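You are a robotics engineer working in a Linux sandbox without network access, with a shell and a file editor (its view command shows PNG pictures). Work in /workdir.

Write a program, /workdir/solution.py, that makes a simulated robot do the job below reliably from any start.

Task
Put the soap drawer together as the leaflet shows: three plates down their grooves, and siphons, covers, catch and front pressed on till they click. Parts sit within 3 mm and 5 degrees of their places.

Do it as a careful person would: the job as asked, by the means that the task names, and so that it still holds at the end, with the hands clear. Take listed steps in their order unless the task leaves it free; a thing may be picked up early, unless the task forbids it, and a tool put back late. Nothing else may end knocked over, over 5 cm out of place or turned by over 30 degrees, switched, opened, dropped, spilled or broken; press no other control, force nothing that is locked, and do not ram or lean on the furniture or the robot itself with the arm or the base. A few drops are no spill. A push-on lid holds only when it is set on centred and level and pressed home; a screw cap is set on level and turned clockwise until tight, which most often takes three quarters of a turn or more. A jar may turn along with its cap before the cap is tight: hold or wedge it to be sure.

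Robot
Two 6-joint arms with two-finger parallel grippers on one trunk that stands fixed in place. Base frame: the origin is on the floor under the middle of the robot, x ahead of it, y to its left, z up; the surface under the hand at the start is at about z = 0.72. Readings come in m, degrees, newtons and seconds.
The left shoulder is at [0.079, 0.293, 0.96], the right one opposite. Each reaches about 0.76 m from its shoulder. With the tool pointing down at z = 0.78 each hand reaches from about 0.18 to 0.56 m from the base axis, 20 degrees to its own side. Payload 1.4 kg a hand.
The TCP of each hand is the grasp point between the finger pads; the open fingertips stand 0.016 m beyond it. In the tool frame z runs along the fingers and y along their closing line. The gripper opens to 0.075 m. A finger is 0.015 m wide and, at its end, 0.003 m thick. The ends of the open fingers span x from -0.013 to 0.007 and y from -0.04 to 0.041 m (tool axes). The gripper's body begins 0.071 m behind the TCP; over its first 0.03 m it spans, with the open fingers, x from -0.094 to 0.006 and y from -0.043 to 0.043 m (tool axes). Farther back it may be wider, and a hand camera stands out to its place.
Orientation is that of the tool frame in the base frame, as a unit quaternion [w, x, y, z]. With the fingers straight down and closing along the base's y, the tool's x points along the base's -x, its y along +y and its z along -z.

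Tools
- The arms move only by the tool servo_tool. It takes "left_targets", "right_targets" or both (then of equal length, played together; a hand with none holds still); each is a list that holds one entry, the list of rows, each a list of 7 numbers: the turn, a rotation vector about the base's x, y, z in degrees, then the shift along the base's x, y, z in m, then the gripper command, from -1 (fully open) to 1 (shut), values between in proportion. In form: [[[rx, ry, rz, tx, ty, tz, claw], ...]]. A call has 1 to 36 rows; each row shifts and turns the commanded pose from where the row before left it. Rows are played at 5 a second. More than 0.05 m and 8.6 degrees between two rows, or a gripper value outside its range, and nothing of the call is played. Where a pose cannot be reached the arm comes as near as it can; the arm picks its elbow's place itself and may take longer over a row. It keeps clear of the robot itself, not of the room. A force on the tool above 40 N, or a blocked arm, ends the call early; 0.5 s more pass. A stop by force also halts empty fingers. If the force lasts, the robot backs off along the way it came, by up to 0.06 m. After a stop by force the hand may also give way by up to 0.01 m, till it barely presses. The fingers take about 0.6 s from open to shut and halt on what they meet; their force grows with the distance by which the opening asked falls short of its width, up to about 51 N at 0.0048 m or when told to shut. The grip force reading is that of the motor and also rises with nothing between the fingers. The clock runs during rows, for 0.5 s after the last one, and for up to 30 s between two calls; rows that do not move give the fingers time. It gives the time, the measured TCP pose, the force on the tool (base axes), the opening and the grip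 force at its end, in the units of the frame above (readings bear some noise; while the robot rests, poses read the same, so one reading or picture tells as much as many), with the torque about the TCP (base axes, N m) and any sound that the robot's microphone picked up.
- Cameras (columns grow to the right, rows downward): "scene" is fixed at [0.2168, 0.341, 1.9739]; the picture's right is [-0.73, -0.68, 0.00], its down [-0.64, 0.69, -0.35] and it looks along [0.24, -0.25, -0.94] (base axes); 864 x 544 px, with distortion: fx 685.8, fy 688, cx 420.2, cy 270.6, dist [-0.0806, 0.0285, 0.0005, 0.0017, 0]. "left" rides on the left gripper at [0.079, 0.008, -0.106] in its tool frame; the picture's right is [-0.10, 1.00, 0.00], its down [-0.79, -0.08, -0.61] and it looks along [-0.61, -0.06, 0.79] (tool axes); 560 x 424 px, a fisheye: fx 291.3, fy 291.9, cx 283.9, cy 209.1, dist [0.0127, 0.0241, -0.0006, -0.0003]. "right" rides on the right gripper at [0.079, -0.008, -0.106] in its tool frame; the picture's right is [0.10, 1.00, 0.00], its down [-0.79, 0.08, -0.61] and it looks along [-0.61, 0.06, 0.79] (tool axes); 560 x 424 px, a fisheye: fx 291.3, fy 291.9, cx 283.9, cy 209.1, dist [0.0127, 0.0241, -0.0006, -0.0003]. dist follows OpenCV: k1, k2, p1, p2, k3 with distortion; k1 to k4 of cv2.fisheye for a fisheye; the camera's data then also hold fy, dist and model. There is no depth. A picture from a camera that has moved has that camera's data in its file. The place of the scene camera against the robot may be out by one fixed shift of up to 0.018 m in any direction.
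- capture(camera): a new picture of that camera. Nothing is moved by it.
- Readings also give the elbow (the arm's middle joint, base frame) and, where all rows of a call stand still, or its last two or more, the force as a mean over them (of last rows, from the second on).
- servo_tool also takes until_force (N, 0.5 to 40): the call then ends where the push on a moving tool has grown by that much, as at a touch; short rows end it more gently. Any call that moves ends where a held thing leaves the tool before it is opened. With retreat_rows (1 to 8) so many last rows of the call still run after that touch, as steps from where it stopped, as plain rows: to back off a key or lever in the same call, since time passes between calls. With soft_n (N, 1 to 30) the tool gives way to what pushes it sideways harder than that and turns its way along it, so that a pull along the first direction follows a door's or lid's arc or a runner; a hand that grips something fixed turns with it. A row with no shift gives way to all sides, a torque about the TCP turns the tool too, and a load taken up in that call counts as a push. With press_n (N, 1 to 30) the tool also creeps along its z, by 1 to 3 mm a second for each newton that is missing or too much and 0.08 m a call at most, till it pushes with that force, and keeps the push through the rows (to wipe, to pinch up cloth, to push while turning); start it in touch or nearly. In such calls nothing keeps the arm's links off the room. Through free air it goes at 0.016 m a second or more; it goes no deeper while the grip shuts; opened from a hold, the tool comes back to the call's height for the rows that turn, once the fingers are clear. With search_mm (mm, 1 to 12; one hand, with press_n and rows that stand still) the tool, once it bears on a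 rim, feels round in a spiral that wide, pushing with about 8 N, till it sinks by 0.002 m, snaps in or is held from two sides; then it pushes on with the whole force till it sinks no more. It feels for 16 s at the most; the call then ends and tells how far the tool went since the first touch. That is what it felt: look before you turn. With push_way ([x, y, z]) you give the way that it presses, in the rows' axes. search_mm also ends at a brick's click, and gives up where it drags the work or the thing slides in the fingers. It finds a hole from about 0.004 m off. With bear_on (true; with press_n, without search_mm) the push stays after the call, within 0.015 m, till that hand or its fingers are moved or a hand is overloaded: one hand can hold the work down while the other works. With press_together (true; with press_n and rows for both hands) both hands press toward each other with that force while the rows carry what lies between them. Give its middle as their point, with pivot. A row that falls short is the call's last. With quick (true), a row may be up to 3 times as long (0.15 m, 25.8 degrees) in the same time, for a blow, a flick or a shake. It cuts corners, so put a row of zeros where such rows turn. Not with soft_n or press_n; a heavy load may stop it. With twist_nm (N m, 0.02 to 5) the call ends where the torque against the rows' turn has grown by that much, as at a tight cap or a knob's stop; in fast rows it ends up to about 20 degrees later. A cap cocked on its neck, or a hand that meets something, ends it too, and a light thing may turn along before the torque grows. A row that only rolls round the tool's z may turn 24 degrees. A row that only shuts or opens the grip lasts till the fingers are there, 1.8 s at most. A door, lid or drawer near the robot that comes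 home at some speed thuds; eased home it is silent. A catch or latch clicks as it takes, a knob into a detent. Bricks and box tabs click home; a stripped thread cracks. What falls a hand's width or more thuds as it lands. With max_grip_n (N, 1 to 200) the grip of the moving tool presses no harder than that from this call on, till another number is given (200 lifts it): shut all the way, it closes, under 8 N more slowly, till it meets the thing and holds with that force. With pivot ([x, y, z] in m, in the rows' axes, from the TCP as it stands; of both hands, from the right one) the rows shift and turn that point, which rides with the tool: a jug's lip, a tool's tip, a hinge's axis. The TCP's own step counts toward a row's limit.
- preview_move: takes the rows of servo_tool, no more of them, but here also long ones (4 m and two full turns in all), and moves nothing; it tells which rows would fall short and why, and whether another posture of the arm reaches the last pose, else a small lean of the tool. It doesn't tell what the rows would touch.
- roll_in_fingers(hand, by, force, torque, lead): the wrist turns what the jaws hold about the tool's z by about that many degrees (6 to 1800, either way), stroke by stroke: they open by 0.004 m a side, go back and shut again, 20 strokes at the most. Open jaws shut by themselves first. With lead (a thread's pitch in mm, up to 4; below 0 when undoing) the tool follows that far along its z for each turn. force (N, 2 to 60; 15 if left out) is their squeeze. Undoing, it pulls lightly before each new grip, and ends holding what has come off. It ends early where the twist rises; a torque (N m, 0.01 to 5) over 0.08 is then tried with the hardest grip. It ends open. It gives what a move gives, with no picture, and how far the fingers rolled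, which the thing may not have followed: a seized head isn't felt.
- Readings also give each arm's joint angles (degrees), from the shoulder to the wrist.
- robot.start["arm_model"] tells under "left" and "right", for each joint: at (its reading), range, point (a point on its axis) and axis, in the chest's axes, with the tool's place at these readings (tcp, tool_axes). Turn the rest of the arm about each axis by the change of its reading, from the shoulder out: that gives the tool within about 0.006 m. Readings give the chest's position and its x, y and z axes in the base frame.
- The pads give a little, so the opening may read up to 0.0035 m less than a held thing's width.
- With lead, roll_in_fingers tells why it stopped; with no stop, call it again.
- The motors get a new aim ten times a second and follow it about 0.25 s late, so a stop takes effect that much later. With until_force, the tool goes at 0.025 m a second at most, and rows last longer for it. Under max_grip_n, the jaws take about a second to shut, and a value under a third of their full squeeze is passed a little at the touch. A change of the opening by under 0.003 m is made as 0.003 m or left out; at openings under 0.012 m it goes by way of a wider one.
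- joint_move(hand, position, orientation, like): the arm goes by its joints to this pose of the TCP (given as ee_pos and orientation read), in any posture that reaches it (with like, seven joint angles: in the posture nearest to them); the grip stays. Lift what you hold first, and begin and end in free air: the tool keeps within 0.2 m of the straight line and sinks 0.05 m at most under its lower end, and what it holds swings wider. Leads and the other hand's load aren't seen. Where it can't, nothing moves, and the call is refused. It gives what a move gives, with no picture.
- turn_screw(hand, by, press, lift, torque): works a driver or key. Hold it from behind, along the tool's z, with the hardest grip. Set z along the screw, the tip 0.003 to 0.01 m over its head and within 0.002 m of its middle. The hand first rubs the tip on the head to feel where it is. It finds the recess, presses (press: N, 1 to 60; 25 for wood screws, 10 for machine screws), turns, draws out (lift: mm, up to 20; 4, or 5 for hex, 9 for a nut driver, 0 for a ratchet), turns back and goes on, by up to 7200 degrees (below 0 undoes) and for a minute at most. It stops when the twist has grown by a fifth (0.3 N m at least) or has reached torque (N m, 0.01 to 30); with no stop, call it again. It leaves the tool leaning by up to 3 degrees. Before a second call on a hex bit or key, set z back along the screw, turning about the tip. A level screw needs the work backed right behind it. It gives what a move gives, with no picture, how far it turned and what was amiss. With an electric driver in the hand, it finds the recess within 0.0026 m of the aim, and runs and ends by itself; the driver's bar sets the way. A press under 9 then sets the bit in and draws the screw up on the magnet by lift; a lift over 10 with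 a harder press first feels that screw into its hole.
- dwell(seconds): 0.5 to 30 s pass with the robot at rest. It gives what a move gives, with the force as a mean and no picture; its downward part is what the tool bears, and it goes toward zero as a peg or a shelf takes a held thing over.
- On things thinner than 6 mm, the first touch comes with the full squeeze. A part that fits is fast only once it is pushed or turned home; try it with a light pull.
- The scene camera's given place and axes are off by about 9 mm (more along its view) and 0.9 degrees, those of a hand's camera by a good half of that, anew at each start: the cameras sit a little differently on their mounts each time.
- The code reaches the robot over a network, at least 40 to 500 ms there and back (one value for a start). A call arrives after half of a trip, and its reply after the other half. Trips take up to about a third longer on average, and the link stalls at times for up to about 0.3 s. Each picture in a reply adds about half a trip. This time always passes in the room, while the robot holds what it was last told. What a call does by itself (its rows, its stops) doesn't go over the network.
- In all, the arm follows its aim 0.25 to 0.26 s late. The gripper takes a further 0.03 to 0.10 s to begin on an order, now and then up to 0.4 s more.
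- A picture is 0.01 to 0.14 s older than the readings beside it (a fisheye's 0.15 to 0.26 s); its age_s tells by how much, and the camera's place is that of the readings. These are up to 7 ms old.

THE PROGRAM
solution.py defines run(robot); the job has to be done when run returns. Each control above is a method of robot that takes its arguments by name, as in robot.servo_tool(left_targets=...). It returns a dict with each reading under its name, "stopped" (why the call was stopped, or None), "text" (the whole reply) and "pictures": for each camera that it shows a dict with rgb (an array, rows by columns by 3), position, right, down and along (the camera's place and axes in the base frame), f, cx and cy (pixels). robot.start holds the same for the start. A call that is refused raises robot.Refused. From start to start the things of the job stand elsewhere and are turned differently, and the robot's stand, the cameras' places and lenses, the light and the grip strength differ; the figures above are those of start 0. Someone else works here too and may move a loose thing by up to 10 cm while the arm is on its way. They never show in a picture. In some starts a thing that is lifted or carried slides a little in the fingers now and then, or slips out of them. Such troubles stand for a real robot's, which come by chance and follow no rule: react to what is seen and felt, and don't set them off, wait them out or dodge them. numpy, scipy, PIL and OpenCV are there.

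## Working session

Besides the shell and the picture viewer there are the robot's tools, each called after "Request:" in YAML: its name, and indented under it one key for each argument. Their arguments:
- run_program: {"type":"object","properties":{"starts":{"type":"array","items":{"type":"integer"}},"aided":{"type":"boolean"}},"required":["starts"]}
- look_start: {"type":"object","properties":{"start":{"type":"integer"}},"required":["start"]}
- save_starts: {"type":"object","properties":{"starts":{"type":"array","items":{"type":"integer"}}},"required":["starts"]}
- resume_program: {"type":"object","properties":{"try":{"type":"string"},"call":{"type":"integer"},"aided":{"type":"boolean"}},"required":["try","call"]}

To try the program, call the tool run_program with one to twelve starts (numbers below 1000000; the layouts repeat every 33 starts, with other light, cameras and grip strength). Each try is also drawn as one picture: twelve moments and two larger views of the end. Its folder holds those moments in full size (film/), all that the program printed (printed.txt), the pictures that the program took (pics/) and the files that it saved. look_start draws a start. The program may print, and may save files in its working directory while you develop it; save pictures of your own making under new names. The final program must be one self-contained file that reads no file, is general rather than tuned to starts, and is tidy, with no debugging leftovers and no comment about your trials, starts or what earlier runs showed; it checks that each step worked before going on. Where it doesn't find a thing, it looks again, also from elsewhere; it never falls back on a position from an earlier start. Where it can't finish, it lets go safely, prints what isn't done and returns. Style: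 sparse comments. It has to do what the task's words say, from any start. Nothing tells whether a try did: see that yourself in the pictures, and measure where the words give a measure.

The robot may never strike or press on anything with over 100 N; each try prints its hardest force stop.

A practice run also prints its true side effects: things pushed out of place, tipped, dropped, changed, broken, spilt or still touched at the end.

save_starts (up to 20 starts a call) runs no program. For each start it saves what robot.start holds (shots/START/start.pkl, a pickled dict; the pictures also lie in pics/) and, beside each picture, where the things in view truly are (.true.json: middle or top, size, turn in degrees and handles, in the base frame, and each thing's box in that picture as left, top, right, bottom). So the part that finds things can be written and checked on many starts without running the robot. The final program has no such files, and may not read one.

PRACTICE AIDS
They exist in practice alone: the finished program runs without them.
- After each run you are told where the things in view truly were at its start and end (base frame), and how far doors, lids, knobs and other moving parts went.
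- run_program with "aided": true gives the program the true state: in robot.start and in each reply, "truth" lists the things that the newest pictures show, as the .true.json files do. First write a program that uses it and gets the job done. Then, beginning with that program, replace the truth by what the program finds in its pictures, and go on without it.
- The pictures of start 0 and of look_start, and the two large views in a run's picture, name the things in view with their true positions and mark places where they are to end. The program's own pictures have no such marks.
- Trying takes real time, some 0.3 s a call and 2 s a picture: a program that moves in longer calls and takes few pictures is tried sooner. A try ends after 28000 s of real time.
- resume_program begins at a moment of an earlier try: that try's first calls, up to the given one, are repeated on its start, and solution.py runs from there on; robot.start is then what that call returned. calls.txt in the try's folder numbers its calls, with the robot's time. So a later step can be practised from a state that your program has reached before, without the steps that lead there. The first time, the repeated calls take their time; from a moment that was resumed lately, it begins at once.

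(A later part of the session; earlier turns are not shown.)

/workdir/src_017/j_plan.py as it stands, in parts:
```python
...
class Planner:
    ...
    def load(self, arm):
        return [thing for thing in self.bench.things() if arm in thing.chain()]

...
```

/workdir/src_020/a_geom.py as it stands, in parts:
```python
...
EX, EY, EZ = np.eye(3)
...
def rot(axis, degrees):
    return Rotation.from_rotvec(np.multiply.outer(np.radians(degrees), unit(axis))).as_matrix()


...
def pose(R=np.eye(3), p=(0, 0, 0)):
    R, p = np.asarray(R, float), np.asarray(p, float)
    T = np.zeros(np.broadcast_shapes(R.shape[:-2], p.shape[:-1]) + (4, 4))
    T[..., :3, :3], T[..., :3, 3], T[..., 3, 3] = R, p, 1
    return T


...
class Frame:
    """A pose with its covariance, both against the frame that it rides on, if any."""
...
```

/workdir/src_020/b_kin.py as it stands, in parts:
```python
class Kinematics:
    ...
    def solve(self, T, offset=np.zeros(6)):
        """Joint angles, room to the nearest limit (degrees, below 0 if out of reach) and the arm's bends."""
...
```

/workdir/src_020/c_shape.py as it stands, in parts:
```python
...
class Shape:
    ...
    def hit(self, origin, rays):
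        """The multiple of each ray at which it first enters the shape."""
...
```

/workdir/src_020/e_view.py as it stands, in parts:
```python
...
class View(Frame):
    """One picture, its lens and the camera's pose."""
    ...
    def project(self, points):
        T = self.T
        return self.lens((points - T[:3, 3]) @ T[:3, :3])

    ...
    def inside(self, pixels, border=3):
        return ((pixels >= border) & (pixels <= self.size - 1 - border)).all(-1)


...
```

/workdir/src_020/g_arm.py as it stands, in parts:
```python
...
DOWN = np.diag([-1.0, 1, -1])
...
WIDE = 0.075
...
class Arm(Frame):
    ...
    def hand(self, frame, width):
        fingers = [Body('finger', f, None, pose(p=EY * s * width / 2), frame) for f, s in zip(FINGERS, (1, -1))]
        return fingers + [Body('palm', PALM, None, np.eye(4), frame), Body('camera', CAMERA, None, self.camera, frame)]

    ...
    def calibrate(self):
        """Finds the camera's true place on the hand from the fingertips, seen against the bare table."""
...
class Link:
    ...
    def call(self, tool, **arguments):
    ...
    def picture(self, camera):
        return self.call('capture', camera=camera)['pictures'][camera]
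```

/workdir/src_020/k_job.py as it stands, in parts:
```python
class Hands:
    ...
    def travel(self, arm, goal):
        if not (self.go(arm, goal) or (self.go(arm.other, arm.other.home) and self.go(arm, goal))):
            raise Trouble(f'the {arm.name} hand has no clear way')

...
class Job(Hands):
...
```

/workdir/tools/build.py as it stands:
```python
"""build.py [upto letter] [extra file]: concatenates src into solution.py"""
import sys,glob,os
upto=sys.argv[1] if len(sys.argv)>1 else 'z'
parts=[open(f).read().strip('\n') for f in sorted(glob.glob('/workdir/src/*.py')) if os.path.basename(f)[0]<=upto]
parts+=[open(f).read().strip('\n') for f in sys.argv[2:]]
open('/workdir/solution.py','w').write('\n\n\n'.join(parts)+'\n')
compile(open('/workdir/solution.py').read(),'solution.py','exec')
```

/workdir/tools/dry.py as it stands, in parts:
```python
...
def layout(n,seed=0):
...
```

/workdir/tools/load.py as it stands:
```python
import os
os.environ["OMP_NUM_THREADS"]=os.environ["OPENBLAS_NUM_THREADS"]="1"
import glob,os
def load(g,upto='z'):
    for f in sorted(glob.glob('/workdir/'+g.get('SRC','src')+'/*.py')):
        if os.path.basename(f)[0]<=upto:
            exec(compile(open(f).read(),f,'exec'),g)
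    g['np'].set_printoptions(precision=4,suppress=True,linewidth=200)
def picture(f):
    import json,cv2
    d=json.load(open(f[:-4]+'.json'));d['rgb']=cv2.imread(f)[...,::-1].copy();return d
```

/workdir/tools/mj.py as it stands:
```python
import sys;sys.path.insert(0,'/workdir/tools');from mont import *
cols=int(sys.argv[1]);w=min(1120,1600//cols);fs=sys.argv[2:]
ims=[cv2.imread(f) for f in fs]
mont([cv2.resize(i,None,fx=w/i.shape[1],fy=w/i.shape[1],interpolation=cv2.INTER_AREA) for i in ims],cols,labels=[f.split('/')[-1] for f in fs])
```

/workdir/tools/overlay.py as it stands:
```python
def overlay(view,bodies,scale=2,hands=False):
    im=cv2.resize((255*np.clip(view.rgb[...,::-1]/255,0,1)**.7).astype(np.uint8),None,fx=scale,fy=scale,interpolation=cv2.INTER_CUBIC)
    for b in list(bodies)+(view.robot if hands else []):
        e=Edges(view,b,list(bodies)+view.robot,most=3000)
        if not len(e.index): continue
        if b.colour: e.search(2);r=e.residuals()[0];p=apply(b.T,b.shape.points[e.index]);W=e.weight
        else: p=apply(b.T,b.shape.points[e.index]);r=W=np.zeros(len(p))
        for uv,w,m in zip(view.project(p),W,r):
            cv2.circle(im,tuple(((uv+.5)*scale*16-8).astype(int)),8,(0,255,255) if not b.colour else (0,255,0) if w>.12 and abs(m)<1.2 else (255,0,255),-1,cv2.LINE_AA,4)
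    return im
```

Request:
save_starts:
  starts: [113,132,200,201,202,203,204,205,206,207,208,209,210,211,212,213,214,215,216,217]

```text
shots/113: start.pkl, pics/000_scene.true.json, pics/000_right.true.json, pics/000_left.true.json
shots/132: start.pkl, pics/000_scene.true.json, pics/000_right.true.json, pics/000_left.true.json
shots/200: start.pkl, pics/000_scene.true.json, pics/000_right.true.json, pics/000_left.true.json
shots/201: start.pkl, pics/000_scene.true.json, pics/000_right.true.json, pics/000_left.true.json
shots/202: start.pkl, pics/000_scene.true.json, pics/000_right.true.json, pics/000_left.true.json
shots/203: start.pkl, pics/000_scene.true.json, pics/000_right.true.json, pics/000_left.true.json
shots/204: start.pkl, pics/000_scene.true.json, pics/000_right.true.json, pics/000_left.true.json
shots/205: start.pkl, pics/000_scene.true.json, pics/000_right.true.json, pics/000_left.true.json
shots/206: start.pkl, pics/000_scene.true.json, pics/000_right.true.json, pics/000_left.true.json
shots/207: start.pkl, pics/000_scene.true.json, pics/000_right.true.json, pics/000_left.true.json
shots/208: start.pkl, pics/000_scene.true.json, pics/000_right.true.json, pics/000_left.true.json
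shots/209: start.pkl, pics/000_scene.true.json, pics/000_right.true.json, pics/000_left.true.json
shots/210: start.pkl, pics/000_scene.true.json, pics/000_right.true.json, pics/000_left.true.json
shots/211: start.pkl, pics/000_scene.true.json, pics/000_right.true.json, pics/000_left.true.json
shots/212: start.pkl, pics/000_scene.true.json, pics/000_right.true.json, pics/000_left.true.json
shots/213: start.pkl, pics/000_scene.true.json, pics/000_right.true.json, pics/000_left.true.json
shots/214: start.pkl, pics/000_scene.true.json, pics/000_right.true.json, pics/000_left.true.json
shots/215: start.pkl, pics/000_scene.true.json, pics/000_right.true.json, pics/000_left.true.json
shots/216: start.pkl, pics/000_scene.true.json, pics/000_right.true.json, pics/000_left.true.json
shots/217: start.pkl, pics/000_scene.true.json, pics/000_right.true.json, pics/000_left.true.json
```

Request:
save_starts:
  starts: [218,219,220,221,222,223,224,225,226,227,228,229,230,231,232,233,234,235,236,237]

```text
shots/218: start.pkl, pics/000_scene.true.json, pics/000_right.true.json, pics/000_left.true.json
shots/219: start.pkl, pics/000_scene.true.json, pics/000_right.true.json, pics/000_left.true.json
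shots/220: start.pkl, pics/000_scene.true.json, pics/000_right.true.json, pics/000_left.true.json
shots/221: start.pkl, pics/000_scene.true.json, pics/000_right.true.json, pics/000_left.true.json
shots/222: start.pkl, pics/000_scene.true.json, pics/000_right.true.json, pics/000_left.true.json
shots/223: start.pkl, pics/000_scene.true.json, pics/000_right.true.json, pics/000_left.true.json
shots/224: start.pkl, pics/000_scene.true.json, pics/000_right.true.json, pics/000_left.true.json
shots/225: start.pkl, pics/000_scene.true.json, pics/000_right.true.json, pics/000_left.true.json
shots/226: start.pkl, pics/000_scene.true.json, pics/000_right.true.json, pics/000_left.true.json
shots/227: start.pkl, pics/000_scene.true.json, pics/000_right.true.json, pics/000_left.true.json
shots/228: start.pkl, pics/000_scene.true.json, pics/000_right.true.json, pics/000_left.true.json
shots/229: start.pkl, pics/000_scene.true.json, pics/000_right.true.json, pics/000_left.true.json
shots/230: start.pkl, pics/000_scene.true.json, pics/000_right.true.json, pics/000_left.true.json
shots/231: start.pkl, pics/000_scene.true.json, pics/000_right.true.json, pics/000_left.true.json
shots/232: start.pkl, pics/000_scene.true.json, pics/000_right.true.json, pics/000_left.true.json
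shots/233: start.pkl, pics/000_scene.true.json, pics/000_right.true.json, pics/000_left.true.json
shots/234: start.pkl, pics/000_scene.true.json, pics/000_right.true.json, pics/000_left.true.json
shots/235: start.pkl, pics/000_scene.true.json, pics/000_right.true.json, pics/000_left.true.json
shots/236: start.pkl, pics/000_scene.true.json, pics/000_right.true.json, pics/000_left.true.json
shots/237: start.pkl, pics/000_scene.true.json, pics/000_right.true.json, pics/000_left.true.json
```

Request:
save_starts:
  starts: [238,239,240,241,242,243,244,245,246,247,248,249,250,251,252,253,254,255,256,257]

```text
shots/238: start.pkl, pics/000_scene.true.json, pics/000_right.true.json, pics/000_left.true.json
shots/239: start.pkl, pics/000_scene.true.json, pics/000_right.true.json, pics/000_left.true.json
shots/240: start.pkl, pics/000_scene.true.json, pics/000_right.true.json, pics/000_left.true.json
shots/241: start.pkl, pics/000_scene.true.json, pics/000_right.true.json, pics/000_left.true.json
shots/242: start.pkl, pics/000_scene.true.json, pics/000_right.true.json, pics/000_left.true.json
shots/243: start.pkl, pics/000_scene.true.json, pics/000_right.true.json, pics/000_left.true.json
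shots/244: start.pkl, pics/000_scene.true.json, pics/000_right.true.json, pics/000_left.true.json
shots/245: start.pkl, pics/000_scene.true.json, pics/000_right.true.json, pics/000_left.true.json
shots/246: start.pkl, pics/000_scene.true.json, pics/000_right.true.json, pics/000_left.true.json
shots/247: start.pkl, pics/000_scene.true.json, pics/000_right.true.json, pics/000_left.true.json
shots/248: start.pkl, pics/000_scene.true.json, pics/000_right.true.json, pics/000_left.true.json
shots/249: start.pkl, pics/000_scene.true.json, pics/000_right.true.json, pics/000_left.true.json
shots/250: start.pkl, pics/000_scene.true.json, pics/000_right.true.json, pics/000_left.true.json
shots/251: start.pkl, pics/000_scene.true.json, pics/000_right.true.json, pics/000_left.true.json
shots/252: start.pkl, pics/000_scene.true.json, pics/000_right.true.json, pics/000_left.true.json
shots/253: start.pkl, pics/000_scene.true.json, pics/000_right.true.json, pics/000_left.true.json
shots/254: start.pkl, pics/000_scene.true.json, pics/000_right.true.json, pics/000_left.true.json
shots/255: start.pkl, pics/000_scene.true.json, pics/000_right.true.json, pics/000_left.true.json
shots/256: start.pkl, pics/000_scene.true.json, pics/000_right.true.json, pics/000_left.true.json
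shots/257: start.pkl, pics/000_scene.true.json, pics/000_right.true.json, pics/000_left.true.json
```

Request:
save_starts:
  starts: [100258,200259,300260,400261,500262,600263,700264,800265,900266,10267,20268,30269,40270,50271,60272,1273,2274,3275,4276,5277]

```text
shots/100258: start.pkl, pics/000_scene.true.json, pics/000_right.true.json, pics/000_left.true.json
shots/200259: start.pkl, pics/000_scene.true.json, pics/000_right.true.json, pics/000_left.true.json
shots/300260: start.pkl, pics/000_scene.true.json, pics/000_right.true.json, pics/000_left.true.json
shots/400261: start.pkl, pics/000_scene.true.json, pics/000_right.true.json, pics/000_left.true.json
shots/500262: start.pkl, pics/000_scene.true.json, pics/000_right.true.json, pics/000_left.true.json
shots/600263: start.pkl, pics/000_scene.true.json, pics/000_right.true.json, pics/000_left.true.json
shots/700264: start.pkl, pics/000_scene.true.json, pics/000_right.true.json, pics/000_left.true.json
shots/800265: start.pkl, pics/000_scene.true.json, pics/000_right.true.json, pics/000_left.true.json
shots/900266: start.pkl, pics/000_scene.true.json, pics/000_right.true.json, pics/000_left.true.json
shots/10267: start.pkl, pics/000_scene.true.json, pics/000_right.true.json, pics/000_left.true.json
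shots/20268: start.pkl, pics/000_scene.true.json, pics/000_right.true.json, pics/000_left.true.json
shots/30269: start.pkl, pics/000_scene.true.json, pics/000_right.true.json, pics/000_left.true.json
shots/40270: start.pkl, pics/000_scene.true.json, pics/000_right.true.json, pics/000_left.true.json
shots/50271: start.pkl, pics/000_scene.true.json, pics/000_right.true.json, pics/000_left.true.json
shots/60272: start.pkl, pics/000_scene.true.json, pics/000_right.true.json, pics/000_left.true.json
shots/1273: start.pkl, pics/000_scene.true.json, pics/000_right.true.json, pics/000_left.true.json
shots/2274: start.pkl, pics/000_scene.true.json, pics/000_right.true.json, pics/000_left.true.json
shots/3275: start.pkl, pics/000_scene.true.json, pics/000_right.true.json, pics/000_left.true.json
shots/4276: start.pkl, pics/000_scene.true.json, pics/000_right.true.json, pics/000_left.true.json
shots/5277: start.pkl, pics/000_scene.true.json, pics/000_right.true.json, pics/000_left.true.json
```

```bash
cd /workdir && cat > tools/cams.py <<'E'
import glob,json,numpy as np,re,sys
seen={}
for f in glob.glob('/workdir/shots/*/pics/*scene.json'):
    n=int(re.findall(r'(\d+)/pics',f)[0]); seen[n]=json.load(open(f))
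for n in sorted(seen):
    d=seen[n];p=np.array(d['position']);v=p-[0.55,0.03,0.73];el=np.degrees(np.arcsin(v[2]/np.linalg.norm(v)))
    if n>=100 and el<float(sys.argv[1]): print(n,p.round(2).tolist(),'el%.0f'%el,'%.2f'%(d['f']/np.linalg.norm(v)/1000),d['model'][:4],end=' | ')
print(sum(n>=100 for n in seen))
E
python3 tools/cams.py 64
```

```text
113 [-0.06, 0.69, 1.15] el25 0.69 radi | 132 [-0.2, 1.14, 1.16] el18 0.49 radi | 200 [-0.06, -0.52, 1.96] el56 0.46 radi | 204 [0.17, 0.88, 1.07] el20 0.67 radi | 206 [-0.42, 1.65, 2.02] el34 0.30 radi | 211 [0.37, 0.71, 1.49] el47 0.57 radi | 217 [0.23, -0.54, 1.4] el46 0.73 radi | 222 [0.36, -0.48, 1.62] el59 0.61 radi | 228 [0.2, -0.61, 1.58] el49 0.46 radi | 237 [0.29, -0.61, 1.59] el51 0.62 radi | 240 [0.33, 0.73, 1.45] el44 0.63 radi | 246 [0.34, 0.64, 1.48] el49 0.57 radi | 251 [0.4, -0.49, 1.47] el54 0.66 radi | 252 [0.21, -0.58, 1.59] el51 0.62 radi | 253 [0.28, -0.7, 1.49] el44 0.63 radi | 10267 [-0.43, 1.67, 1.98] el33 0.30 radi | 20268 [0.28, -0.62, 1.6] el51 0.43 radi | 60272 [-0.38, -0.9, 2.03] el45 0.37 radi | 100258 [0.01, 0.89, 1.51] el37 0.54 radi | 80
```

```bash
cd /workdir/tools && python3 mj.py 3 $(for n in 204 206 10267 60272 100258 240 253 217 200; do echo ../shots/$n/pics/000_scene.png; done)
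```

```text
(no output)
```

View /workdir/tmp/a.png

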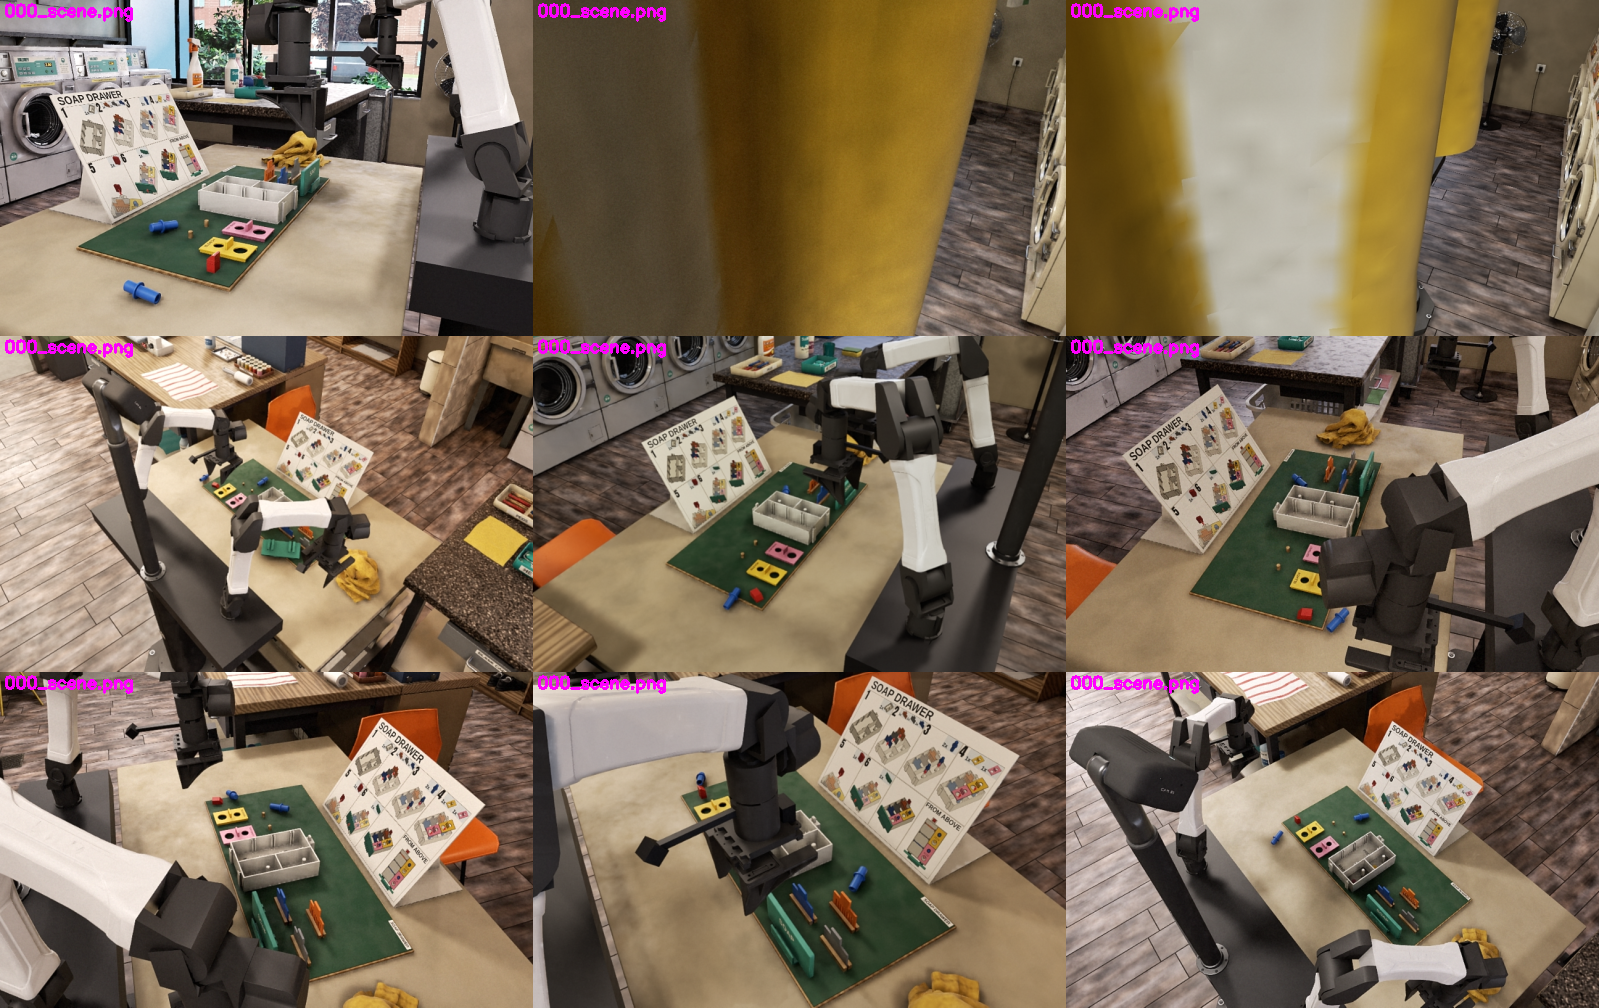

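```bash
cd /workdir
cd tools && cat dev.py insp.py mont.py | head -90; cat > ovl.py <<'E'
from dry import *
from scipy.optimize import differential_evolution
job,rb=layout(0)
g=np.array([(x,y,.728) for x in np.linspace(.34,.8,12) for y in np.linspace(-.42,.52,18)])
def mk(p,s): return pose(rot(EZ,p[4]*s)@rot(EY,-p[3])@rot(EX,p[5]*s)@DOWN,(p[0],p[1]*s,p[2]))
def vis(p,arm):
    T=mk(p,arm.side);v=View(rb.start['pictures'][arm.name]);v.local=T@arm.camera;G=g*[1,arm.side,1];eye=v.T[:3,3]
    ok=v.inside(v.project(G),15)&~np.any([b.hit(eye,G-eye)<1 for b in arm.hand(Frame(T),WIDE)[:3]],0)
    return ok,arm.solve(T)[1],eye
def f(p):
    ok,room,_=vis(p,job.arms[0]);return -ok.mean()+max(0,10-room)*.05
for roll in (1e-3,30):
    r=differential_evolution(f,[(.3,.6),(.14,.3),(.9,1.25),(-20,50),(-40,40),(-roll,roll)],seed=0,maxiter=40,popsize=12)
    ok,room,eye=vis(r.x,job.arms[0]);print(r.x,r.fun,room,eye);print('\n'.join(''.join('#' if k else '.' for k in row[::-1]) for row in ok.reshape(12,18)[::-1]))
E
OMP_NUM_THREADS=1 python3 ovl.py
```

```text
import sys,json,glob,pickle,time; sys.path.insert(0,'/workdir/tools')
from load import *; load(globals()); from mont import *
exec(open('/workdir/tools/overlay.py').read())
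class Fake:
    class Refused(Exception): pass
    def __init__(s,start): s.start=start
def from_survey(d):
    D=pickle.load(open(d+'/survey.pkl','rb'));job=Job(Fake(D['start']));B=job.bench
    B.board.local=D['board'];B.drawer.local=D['drawer'];V=[];S=[*FINGERS,PALM,CAMERA,LIMB]
    for x in D['views']:
        v=View.__new__(View);v.__dict__.update(x);v.rgb=v.rgb.astype(np.float32)*np.float32([1.03,1,.98] if '008_' in d else 1);v.robot=[Body('r',S[i],None,T) for i,T in x['robot']];V.append(v)
    return job,V
def from_look(f):
    """job and the views as they were just before a look was matched"""
    D=pickle.load(open(f,'rb'));d=f.split('/ov/')[0]
    st=dict(D['state'],pictures={c:picture(f'{d}/pics/000_{c}.png') for c in ('left','right','scene')})
    job=Job(Fake(st));B=job.bench;B.board.local=D['board'];names={b.name:b for b in [B.drawer,*B.parts,*B.arms]}
    for a in job.arms: a.__dict__.update(D['arms'][a.name])
    for n,(l,c,p) in D['things'].items(): b=names[n];b.local,b.cov,b.parent=l,c,names.get(p)
    V=[]
    for n in D['looking']:
        fs=[x for x in glob.glob(f'{d}/pics/*_{n}.png')];a=names[n];want=np.array(D['state'].get('pos_'+n,[0,0,0]))
        num=lambda x:int(x.split('/')[-1].split('_')[0])
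        if 'pics' in D: pic=D['pics'][n];pic=dict(pic,rgb=cv2.imdecode(pic['rgb'],1))
        else: pic=picture(min(fs,key=lambda x:abs(num(x)-D['n'])))
        job.link.picture=lambda c:pic
        V.append(a.view())
    return job,[names[n] for n in D['looking']],V
def fmt(T): return f'{(T[:3,3]*1e3).round(1)} {np.degrees(log_rot(T[:3,:3])).round(1)}'
_Kind=Kind;_kinds={}
def Kind(shape,*a,**k):
    if id(shape) not in _kinds: _kinds[id(shape)]=_Kind(shape,*a,**k)
    return _kinds[id(shape)]
def shares(G,v): return ' '.join(f'{e.body.name.split()[-1][:4]}:{m.share:.2f}/{m.due}' for e in G if e.view is v for m in [match([e])] if m.due>15)
def small(ims,cols,L): mont([cv2.resize(i,None,fx=1560/cols/i.shape[1],fy=1560/cols/i.shape[1],interpolation=cv2.INTER_AREA) for i in ims],cols,labels=L)
"""insp.py run:call1,call2:partword ... re-run the search of an inspection, print candidates"""
from dev import *
import inspect as I
def views_of(r,calls):
    VV=[]
    for n in calls:
        job,arms,V=from_look(f'/workdir/runs/{r}/ov/{n:04d}.pkl');job.bench.settle(arms,V)
        for v in V: v.attach(None);v.robot=[b.frozen() for b in v.robot]
        VV+=V
    return job,VV
if __name__=='__main__':
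  ims=[]
  for a in sys.argv[1:]:
    r,calls,w=a.split(':');job,V=views_of(r,list(map(int,calls.split(','))));B=job.bench
    p=[t for t in B.things() if w in t.name][0];G=search_globals=Bench.search.__globals__;_m=G['match']
    def m(groups):
        r=_m(groups);f=sys._getframe(1).f_locals
        if 'trial' in f:
            t=f['trial'];sc=np.sum([q.score(t.T) for q in f['patches']],0)
            print(f['k'],(t.middle*1e3).round(1),t.T[:3,2].round(2),t.T[:3,0].round(2),f'share {r.share:.2f}/{r.due}',sc.round(),'sunk %.1f'%(-1e3*B.slab.distance(apply(t.T,t.shape.corners)).min()))
        return r
    G['match']=m
    guesses=[T for T in (p.T,job.seat(p),*B.rack_places(p)) if gap(T,p.T)[0]<.02]
    f=B.search(p,p.kind.rests,p.middle,V,guesses);G['match']=_m
    print(a,f and (round(f[0]),fmt(f[1])))
    if f: p.local=f[1]
    ims+=[overlay(v,[B.board]+B.things()) for v in V]
  small(ims,2,None)
import sys,cv2,numpy as np
def mont(ims,cols,out='/workdir/tmp/a.png',labels=None):
    h=max(i.shape[0] for i in ims);w=max(i.shape[1] for i in ims)
    rows=(len(ims)+cols-1)//cols
    M=np.zeros((rows*h,cols*w,3),np.uint8)
    for k,i in enumerate(ims):
        y,x=k//cols*h,k%cols*w
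        M[y:y+i.shape[0],x:x+i.shape[1]]=i
        if labels: cv2.putText(M,str(labels[k]),(x+4,y+16),0,.55,(255,0,255),2)
    cv2.imwrite(out,M)
if __name__=='__main__':
    fs=sys.argv[2:]
    mont([cv2.imread(f) for f in fs],int(sys.argv[1]),labels=[f.split('/')[-1] for f in fs])
def crop(f,cx,cy,r=40,size=400,gamma=1.0,flip=False):
    im=cv2.imread(f) if isinstance(f,str) else f
    s=size/(2*r)
    M=np.array([[s,0,size/2-s*cx],[0,s,size/2-s*cy]])
    o=cv2.warpAffine(im,M,(size,size),flags=cv2.INTER_CUBIC)
    o=(255*(o/255.)**gamma).astype(np.uint8)
    return o[::-1,::-1].copy() if flip else o
[  0.3005   0.298    0.9106  42.9371 -21.3229  -0.0004] -0.9490740740740741 21.197400101304652 [0.1815 0.3537 0.9328]
##################
##################
##################
##################
##################
##################
##################
##################
##################
.#################
....##############
.....############.
[  0.3047   0.2863   1.0402  20.2024   0.9102 -16.2603] -0.9814814814814815 13.643135785491666 [0.194  0.3223 1.105 ]
##..##############
###.#######.######
##################
##################
##################
##################
##################
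##################
##################
##################
##################
##################
```

```bash
cd /workdir/tools && sed -i '/^def f(p)/,$d' ovl.py && cat >> ovl.py <<'E'
for p in [(.42,.2,1.1,20,0,0),(.42,.2,1.15,20,0,0),(.38,.2,1.12,18,0,0),(.38,.2,1.08,15,0,0),(.35,.2,1.1,20,-10,0),(.45,.2,1.05,12,0,0),(.4,.2,1.04,15,-5,0),(.36,.18,1.06,18,-5,0)]:
    ok,room,eye=vis(p,job.arms[0]);print(p,ok.mean().round(2),room.round(1),eye,job.arms[0].solve(mk(p,1))[0].round());print(' '.join(''.join('#' if k else '.' for k in row[::-1]) for row in ok.reshape(12,18)[::-1][::2]))
print(job.arms[0].kin.range.tolist())
E
OMP_NUM_THREADS=1 python3 ovl.py; python3 - <<'E'
import pickle,glob,numpy as np
P=np.array([[*(d:=pickle.load(open(f,'rb')))['chest position'],d['pictures']['left']['f'],*d['left_ee_pos'],*d['right_ee_pos']] for f in glob.glob('/workdir/shots/*/start.pkl')])
print(P.min(0).round(3),P.max(0).round(3),len(P))
E
```

```text
(0.42, 0.2, 1.1, 20, 0, 0) 0.75 -5.2 [0.3079 0.2086 1.1715] [16. 23. 48. 90. 95. 15.]
################## ################## ################## ################## #......#########.. ............###...
(0.42, 0.2, 1.15, 20, 0, 0) 0.74 -25.9 [0.3079 0.2086 1.2215] [ 16.  36.  14. 111.  95.  15.]
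################## ################## ################## ################## .........########. .............###..
(0.38, 0.2, 1.12, 18, 0, 0) 0.85 -11.0 [0.2705 0.2086 1.1953] [18. 18. 49. 96. 95. 17.]
################## ################## ################## ################## #################. ..........######..
(0.38, 0.2, 1.08, 15, 0, 0) 0.87 -2.5 [0.2746 0.2086 1.161 ] [17. 15. 63. 87. 94. 17.]
###.######.####### ################## ################## ################## #################. #......#########..
(0.35, 0.2, 1.1, 20, -10, 0) 0.9 0.6 [0.2411 0.2279 1.1715] [19.  5. 71. 84. 93.  9.]
############.##### ################## ################## ################## ################## .......###########
(0.45, 0.2, 1.05, 12, 0, 0) 0.77 -7.9 [0.3489 0.2086 1.1364] [14. 36. 40. 93. 93. 14.]
###.######.####### ################## ################## #################. ################.. ...........###....
(0.4, 0.2, 1.04, 15, -5, 0) 0.84 7.4 [0.2957 0.2177 1.121 ] [16. 16. 72. 78. 93. 11.]
####.#####..###### ##########.####### ################## ################## #################. ........#######...
(0.36, 0.18, 1.06, 18, -5, 0) 0.88 7.4 [0.2516 0.1981 1.1353] [22.  7. 78. 78. 95. 16.]
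####.######..##### ################## ################## ################## ################## .......##########.
[[-145.0, 170.0], [-85.0, 115.0], [5.0, 172.0], [-85.0, 85.0], [5.0, 175.0], [-115.0, 115.0]]
[-0.000e+00 -0.000e+00  9.600e-01  2.913e+02  2.380e-01  5.600e-02
  9.520e-01  2.350e-01 -5.660e-01  9.540e-01] [ 0.000e+00  0.000e+00  9.600e-01  2.913e+02  3.820e-01  5.600e-01
  1.024e+00  3.580e-01 -9.400e-02  1.024e+00] 113
```

```bash
cd /workdir && cat > exp/ovl.py <<'E'
import pickle
def run(robot):
    job=Job(robot)
    for arm in job.arms:
        job.travel(arm, pose(rot(EY, 22) @ DOWN, (0.29, 0.28 * arm.side, 0.81)));ok=arm.calibrate()
        job.travel(arm, pose(rot(EZ,-5*arm.side)@rot(EY,-13)@DOWN,(0.36,0.22*arm.side,1.03)))
    job.link.call('dwell',seconds=.5)
    pics={a.name:job.link.picture(a.name) for a in job.arms}
    pickle.dump(dict(state=dict(job.link.state,pictures=pics),cams=[a.camera for a in job.arms]),open('ovl.pkl','wb'))
E
python3 tools/build.py z exp/ovl.py
```

```text
(no output)
```

Request:
run_program:
  starts: [113,132,204,206,211,222]
  aided: true

```text
start 113: the program ran to its end; ended at 33 s after 19 calls; force stops 0; side effects: none; picture: runs/025_start113/film.png
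truly, at the start (base frame, m): blue liquid gate middle [0.507, -0.1, 0.76], turned -90.0 degrees; grey divider middle [0.507, -0.212, 0.76], turned -90.0 degrees; orange lint comb middle [0.565, -0.155, 0.76], turned -90.0 degrees; blue siphon cap middle [0.646, 0.203, 0.74], turned -180.0 degrees; pink well cover middle [0.477, 0.185, 0.74], turned -90.0 degrees; blue siphon cap middle [0.459, 0.411, 0.734], turned 61.0 degrees; yellow well cover middle [0.477, 0.273, 0.74], turned -90.0 degrees; red stop catch middle [0.467, 0.33, 0.735], turned 22.0 degrees; teal drawer front middle [0.427, -0.152, 0.739], turned -49.0 degrees; white soap drawer middle [0.542, 0.05, 0.753], turned -90.0 degrees; green work board middle [0.58, 0.05, 0.731], turned -90.0 degrees; yellow t-shirt middle [0.566, -0.432, 0.752], its own corners (two of the hem, then the upper outer ends) [[0.57, -0.511, 0.721], [0.562, -0.439, 0.721], [0.664, -0.383, 0.721], [0.489, -0.487, 0.721]], the middle of its top edge [0.588, -0.348, 0.725], 20% lying open
truly, at the end (base frame, m): blue liquid gate middle [0.507, -0.1, 0.76], turned -90.0 degrees; grey divider middle [0.507, -0.212, 0.76], turned -90.0 degrees; orange lint comb middle [0.565, -0.155, 0.76], turned -90.0 degrees; blue siphon cap middle [0.646, 0.203, 0.74], turned -180.0 degrees; pink well cover middle [0.477, 0.185, 0.74], turned -90.0 degrees; blue siphon cap middle [0.459, 0.411, 0.734], turned 61.0 degrees; yellow well cover middle [0.477, 0.273, 0.74], turned -90.0 degrees; red stop catch middle [0.467, 0.33, 0.735], turned 22.0 degrees; teal drawer front middle [0.427, -0.152, 0.739], turned -49.0 degrees; white soap drawer middle [0.542, 0.05, 0.753], turned -90.0 degrees; yellow t-shirt middle [0.566, -0.432, 0.752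], its own corners (two of the hem, then the upper outer ends) [[0.57, -0.511, 0.721], [0.562, -0.439, 0.721], [0.664, -0.383, 0.721], [0.489, -0.487, 0.721]], the middle of its top edge [0.588, -0.348, 0.725], 20% lying open; green work board middle [0.58, 0.05, 0.731], turned -90.0 degrees

start 132: the program ran to its end; ended at 29 s after 19 calls; force stops 0; side effects: none; picture: runs/025_start132/film.png
truly, at the start (base frame, m): blue liquid gate middle [0.507, -0.1, 0.76], turned -90.0 degrees; grey divider middle [0.507, -0.212, 0.76], turned -90.0 degrees; orange lint comb middle [0.565, -0.155, 0.76], turned -90.0 degrees; blue siphon cap middle [0.65, 0.149, 0.74], turned -105.0 degrees; pink well cover middle [0.477, 0.185, 0.74], turned -90.0 degrees; blue siphon cap middle [0.519, 0.361, 0.74], turned -96.0 degrees; yellow well cover middle [0.477, 0.273, 0.74], turned -90.0 degrees; red stop catch middle [0.471, 0.362, 0.735], turned -72.0 degrees; teal drawer front middle [0.449, -0.135, 0.739], turned 103.0 degrees; yellow t-shirt middle [0.566, -0.432, 0.752], its own corners (two of the hem, then the upper outer ends) [[0.57, -0.511, 0.721], [0.562, -0.439, 0.721], [0.664, -0.383, 0.721], [0.489, -0.487, 0.721]], the middle of its top edge [0.589, -0.348, 0.725], 20% lying open; scrap tray middle [0.282, 0.433, 0.545], turned -90.0 degrees
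truly, at the end (base frame, m): blue liquid gate middle [0.507, -0.1, 0.76], turned -90.0 degrees; grey divider middle [0.507, -0.212, 0.76], turned -90.0 degrees; orange lint comb middle [0.565, -0.155, 0.76], turned -90.0 degrees; blue siphon cap middle [0.65, 0.149, 0.74], turned -105.0 degrees; pink well cover middle [0.477, 0.185, 0.74], turned -90.0 degrees; blue siphon cap middle [0.519, 0.361, 0.74], turned -96.0 degrees; yellow well cover middle [0.477, 0.273, 0.74], turned -90.0 degrees; red stop catch middle [0.471, 0.362, 0.735], turned -72.0 degrees; teal drawer front middle [0.449, -0.135, 0.739], turned 103.0 degrees; white soap drawer middle [0.541, 0.05, 0.753], turned -90.0 degrees; yellow t-shirt middle [0.566, -0.432, 0.752], its own corners (two of the hem, then the upper outer ends) [[0.57, -0.511, 0.721], [0.562, -0.439, 0.721], [0.664, -0.383, 0.721], [0.489, -0.487, 0.721]], the middle of its top edge [0.589, -0.348, 0.725], 20% lying open; green work board middle [0.58, 0.05, 0.731], turned -90.0 degrees

start 204: the program ran to its end; ended at 26 s after 19 calls; force stops 0; side effects: none; picture: runs/025_start204/film.png
truly, at the start (base frame, m): blue liquid gate middle [0.507, -0.1, 0.76], turned -90.0 degrees; grey divider middle [0.507, -0.212, 0.76], turned -90.0 degrees; orange lint comb middle [0.565, -0.155, 0.76], turned -90.0 degrees; blue siphon cap middle [0.632, 0.253, 0.74], turned -115.0 degrees; pink well cover middle [0.477, 0.185, 0.74], turned -90.0 degrees; blue siphon cap middle [0.531, 0.453, 0.732], turned -94.0 degrees; yellow well cover middle [0.477, 0.273, 0.74], turned -90.0 degrees; red stop catch middle [0.47, 0.342, 0.743], turned -90.0 degrees; teal drawer front middle [0.444, -0.155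, 0.762], turned -90.0 degrees; white soap drawer middle [0.542, 0.05, 0.753], turned -90.0 degrees; green work board middle [0.58, 0.05, 0.731], turned -90.0 degrees; yellow t-shirt middle [0.566, -0.432, 0.752], its own corners (two of the hem, then the upper outer ends) [[0.57, -0.511, 0.721], [0.562, -0.439, 0.721], [0.664, -0.383, 0.721], [0.489, -0.487, 0.721]], the middle of its top edge [0.588, -0.348, 0.725], 20% lying open
truly, at the end (base frame, m): blue liquid gate middle [0.507, -0.1, 0.76], turned -90.0 degrees; grey divider middle [0.507, -0.212, 0.76], turned -90.0 degrees; orange lint comb middle [0.565, -0.155, 0.76], turned -90.0 degrees; blue siphon cap middle [0.632, 0.253, 0.74], turned -115.0 degrees; pink well cover middle [0.477, 0.185, 0.74], turned -90.0 degrees; blue siphon cap middle [0.531, 0.453, 0.732], turned -94.0 degrees; yellow well cover middle [0.477, 0.273, 0.74], turned -90.0 degrees; red stop catch middle [0.47, 0.342, 0.743], turned -90.0 degrees; teal drawer front middle [0.444, -0.155, 0.762], turned -90.0 degrees; white soap drawer middle [0.542, 0.05, 0.753], turned -90.0 degrees; yellow t-shirt middle [0.566, -0.432, 0.752], its own corners (two of the hem, then the upper outer ends) [[0.57, -0.511, 0.721], [0.562, -0.439, 0.721], [0.664, -0.383, 0.721], [0.489, -0.487, 0.721]], the middle of its top edge [0.588, -0.348, 0.725], 20% lying open; green work board middle [0.58, 0.05, 0.731], turned -90.0 degrees

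start 206: the program ran to its end; ended at 31 s after 19 calls; force stops 0; side effects: none; picture: runs/025_start206/film.png
truly, at the start (base frame, m): blue liquid gate middle [0.507, -0.1, 0.76], turned -90.0 degrees; grey divider middle [0.507, -0.212, 0.76], turned -90.0 degrees; orange lint comb middle [0.565, -0.155, 0.76], turned -90.0 degrees; blue siphon cap middle [0.638, 0.251, 0.74], turned 123.0 degrees; pink well cover middle [0.477, 0.185, 0.74], turned -90.0 degrees; blue siphon cap middle [0.433, 0.417, 0.732], turned 17.0 degrees; yellow well cover middle [0.477, 0.273, 0.74], turned -90.0 degrees; red stop catch middle [0.48, 0.346, 0.735], turned -135.0 degrees; teal drawer front middle [0.444, -0.155, 0.762], turned -90.0 degrees; white soap drawer middle [0.542, 0.05, 0.753], turned -90.0 degrees; green work board middle [0.58, 0.05, 0.731], turned -90.0 degrees; yellow t-shirt middle [0.566, -0.432, 0.752], its own corners (two of the hem, then the upper outer ends) [[0.57, -0.511, 0.721], [0.562, -0.439, 0.721], [0.664, -0.383, 0.721], [0.489, -0.487, 0.721]], the middle of its top edge [0.588, -0.348, 0.725], 20% lying open
truly, at the end (base frame, m): blue liquid gate middle [0.507, -0.1, 0.76], turned -90.0 degrees; grey divider middle [0.507, -0.212, 0.76], turned -90.0 degrees; orange lint comb middle [0.565, -0.155, 0.76], turned -90.0 degrees; blue siphon cap middle [0.638, 0.251, 0.74], turned 123.0 degrees; pink well cover middle [0.477, 0.185, 0.74], turned -90.0 degrees; blue siphon cap middle [0.433, 0.417, 0.732], turned 17.0 degrees; yellow well cover middle [0.477, 0.273, 0.74], turned -90.0 degrees; red stop catch middle [0.48, 0.346, 0.735], turned -135.0 degrees; teal drawer front middle [0.444, -0.155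, 0.762], turned -90.0 degrees; white soap drawer middle [0.542, 0.05, 0.753], turned -90.0 degrees; yellow t-shirt middle [0.566, -0.432, 0.752], its own corners (two of the hem, then the upper outer ends) [[0.57, -0.511, 0.721], [0.562, -0.439, 0.721], [0.664, -0.383, 0.721], [0.489, -0.487, 0.721]], the middle of its top edge [0.588, -0.348, 0.725], 20% lying open; green work board middle [0.58, 0.05, 0.731], turned -90.0 degrees

start 211: the program ran to its end; ended at 31 s after 19 calls; force stops 0; side effects: none; picture: runs/025_start211/film.png
truly, at the start (base frame, m): blue liquid gate middle [0.557, -0.2, 0.76], turned -90.0 degrees; grey divider middle [0.557, -0.312, 0.76], turned -90.0 degrees; orange lint comb middle [0.615, -0.255, 0.76], turned -90.0 degrees; blue siphon cap middle [0.705, 0.079, 0.74], turned -165.0 degrees; pink well cover middle [0.527, 0.085, 0.74], turned -90.0 degrees; blue siphon cap middle [0.514, 0.32, 0.732], turned 130.0 degrees; yellow well cover middle [0.527, 0.173, 0.74], turned -90.0 degrees; red stop catch middle [0.52, 0.242, 0.743], turned -90.0 degrees; teal drawer front middle [0.494, -0.255, 0.762], turned -90.0 degrees; yellow t-shirt middle [0.616, -0.532, 0.752], its own corners (two of the hem, then the upper outer ends) [[0.62, -0.611, 0.721], [0.612, -0.539, 0.721], [0.714, -0.483, 0.721], [0.539, -0.587, 0.721]], the middle of its top edge [0.638, -0.448, 0.725], 20% lying open
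truly, at the end (base frame, m): blue liquid gate middle [0.557, -0.2, 0.76], turned -90.0 degrees; grey divider middle [0.557, -0.312, 0.76], turned -90.0 degrees; orange lint comb middle [0.615, -0.255, 0.76], turned -90.0 degrees; blue siphon cap middle [0.705, 0.079, 0.74], turned -165.0 degrees; pink well cover middle [0.527, 0.085, 0.74], turned -90.0 degrees; blue siphon cap middle [0.514, 0.32, 0.732], turned 130.0 degrees; yellow well cover middle [0.527, 0.173, 0.74], turned -90.0 degrees; red stop catch middle [0.52, 0.242, 0.743], turned -90.0 degrees; teal drawer front middle [0.494, -0.255, 0.762], turned -90.0 degrees; white soap drawer middle [0.591, -0.05, 0.753], turned -90.0 degrees; green work board middle [0.63, -0.05, 0.731], turned -90.0 degrees

start 222: the program ran to its end; ended at 23 s after 19 calls; force stops 0; side effects: none; picture: runs/025_start222/film.png
truly, at the start (base frame, m): blue liquid gate middle [0.557, -0.2, 0.76], turned -90.0 degrees; grey divider middle [0.557, -0.312, 0.76], turned -90.0 degrees; orange lint comb middle [0.615, -0.255, 0.76], turned -90.0 degrees; blue siphon cap middle [0.688, 0.16, 0.74], turned 62.0 degrees; pink well cover middle [0.527, 0.085, 0.74], turned -90.0 degrees; blue siphon cap middle [0.438, 0.325, 0.732], turned -37.0 degrees; yellow well cover middle [0.527, 0.173, 0.74], turned -90.0 degrees; red stop catch middle [0.52, 0.242, 0.743], turned -90.0 degrees; teal drawer front middle [0.491, -0.27, 0.742], turned 65.0 degrees; white soap drawer middle [0.591, -0.05, 0.753], turned -90.0 degrees; green work board middle [0.63, -0.05, 0.731], turned -90.0 degrees
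truly, at the end (base frame, m): blue liquid gate middle [0.557, -0.2, 0.76], turned -90.0 degrees; grey divider middle [0.557, -0.312, 0.76], turned -90.0 degrees; orange lint comb middle [0.615, -0.255, 0.76], turned -90.0 degrees; blue siphon cap middle [0.688, 0.16, 0.74], turned 62.0 degrees; pink well cover middle [0.527, 0.085, 0.74], turned -90.0 degrees; blue siphon cap middle [0.438, 0.325, 0.732], turned -37.0 degrees; yellow well cover middle [0.527, 0.173, 0.74], turned -90.0 degrees; red stop catch middle [0.52, 0.242, 0.743], turned -90.0 degrees; teal drawer front middle [0.491, -0.27, 0.742], turned 65.0 degrees; white soap drawer middle [0.591, -0.05, 0.753], turned -90.0 degrees; green work board middle [0.63, -0.05, 0.731], turned -90.0 degrees
```

```bash
cd /workdir/tools && python3 mj.py 4 $(for n in 113 132 206 222; do ls ../runs/025_start$n/pics/*_left.png | tail -1; ls ../runs/025_start$n/pics/*_right.png | tail -1; done)
```

```text
(no output)
```

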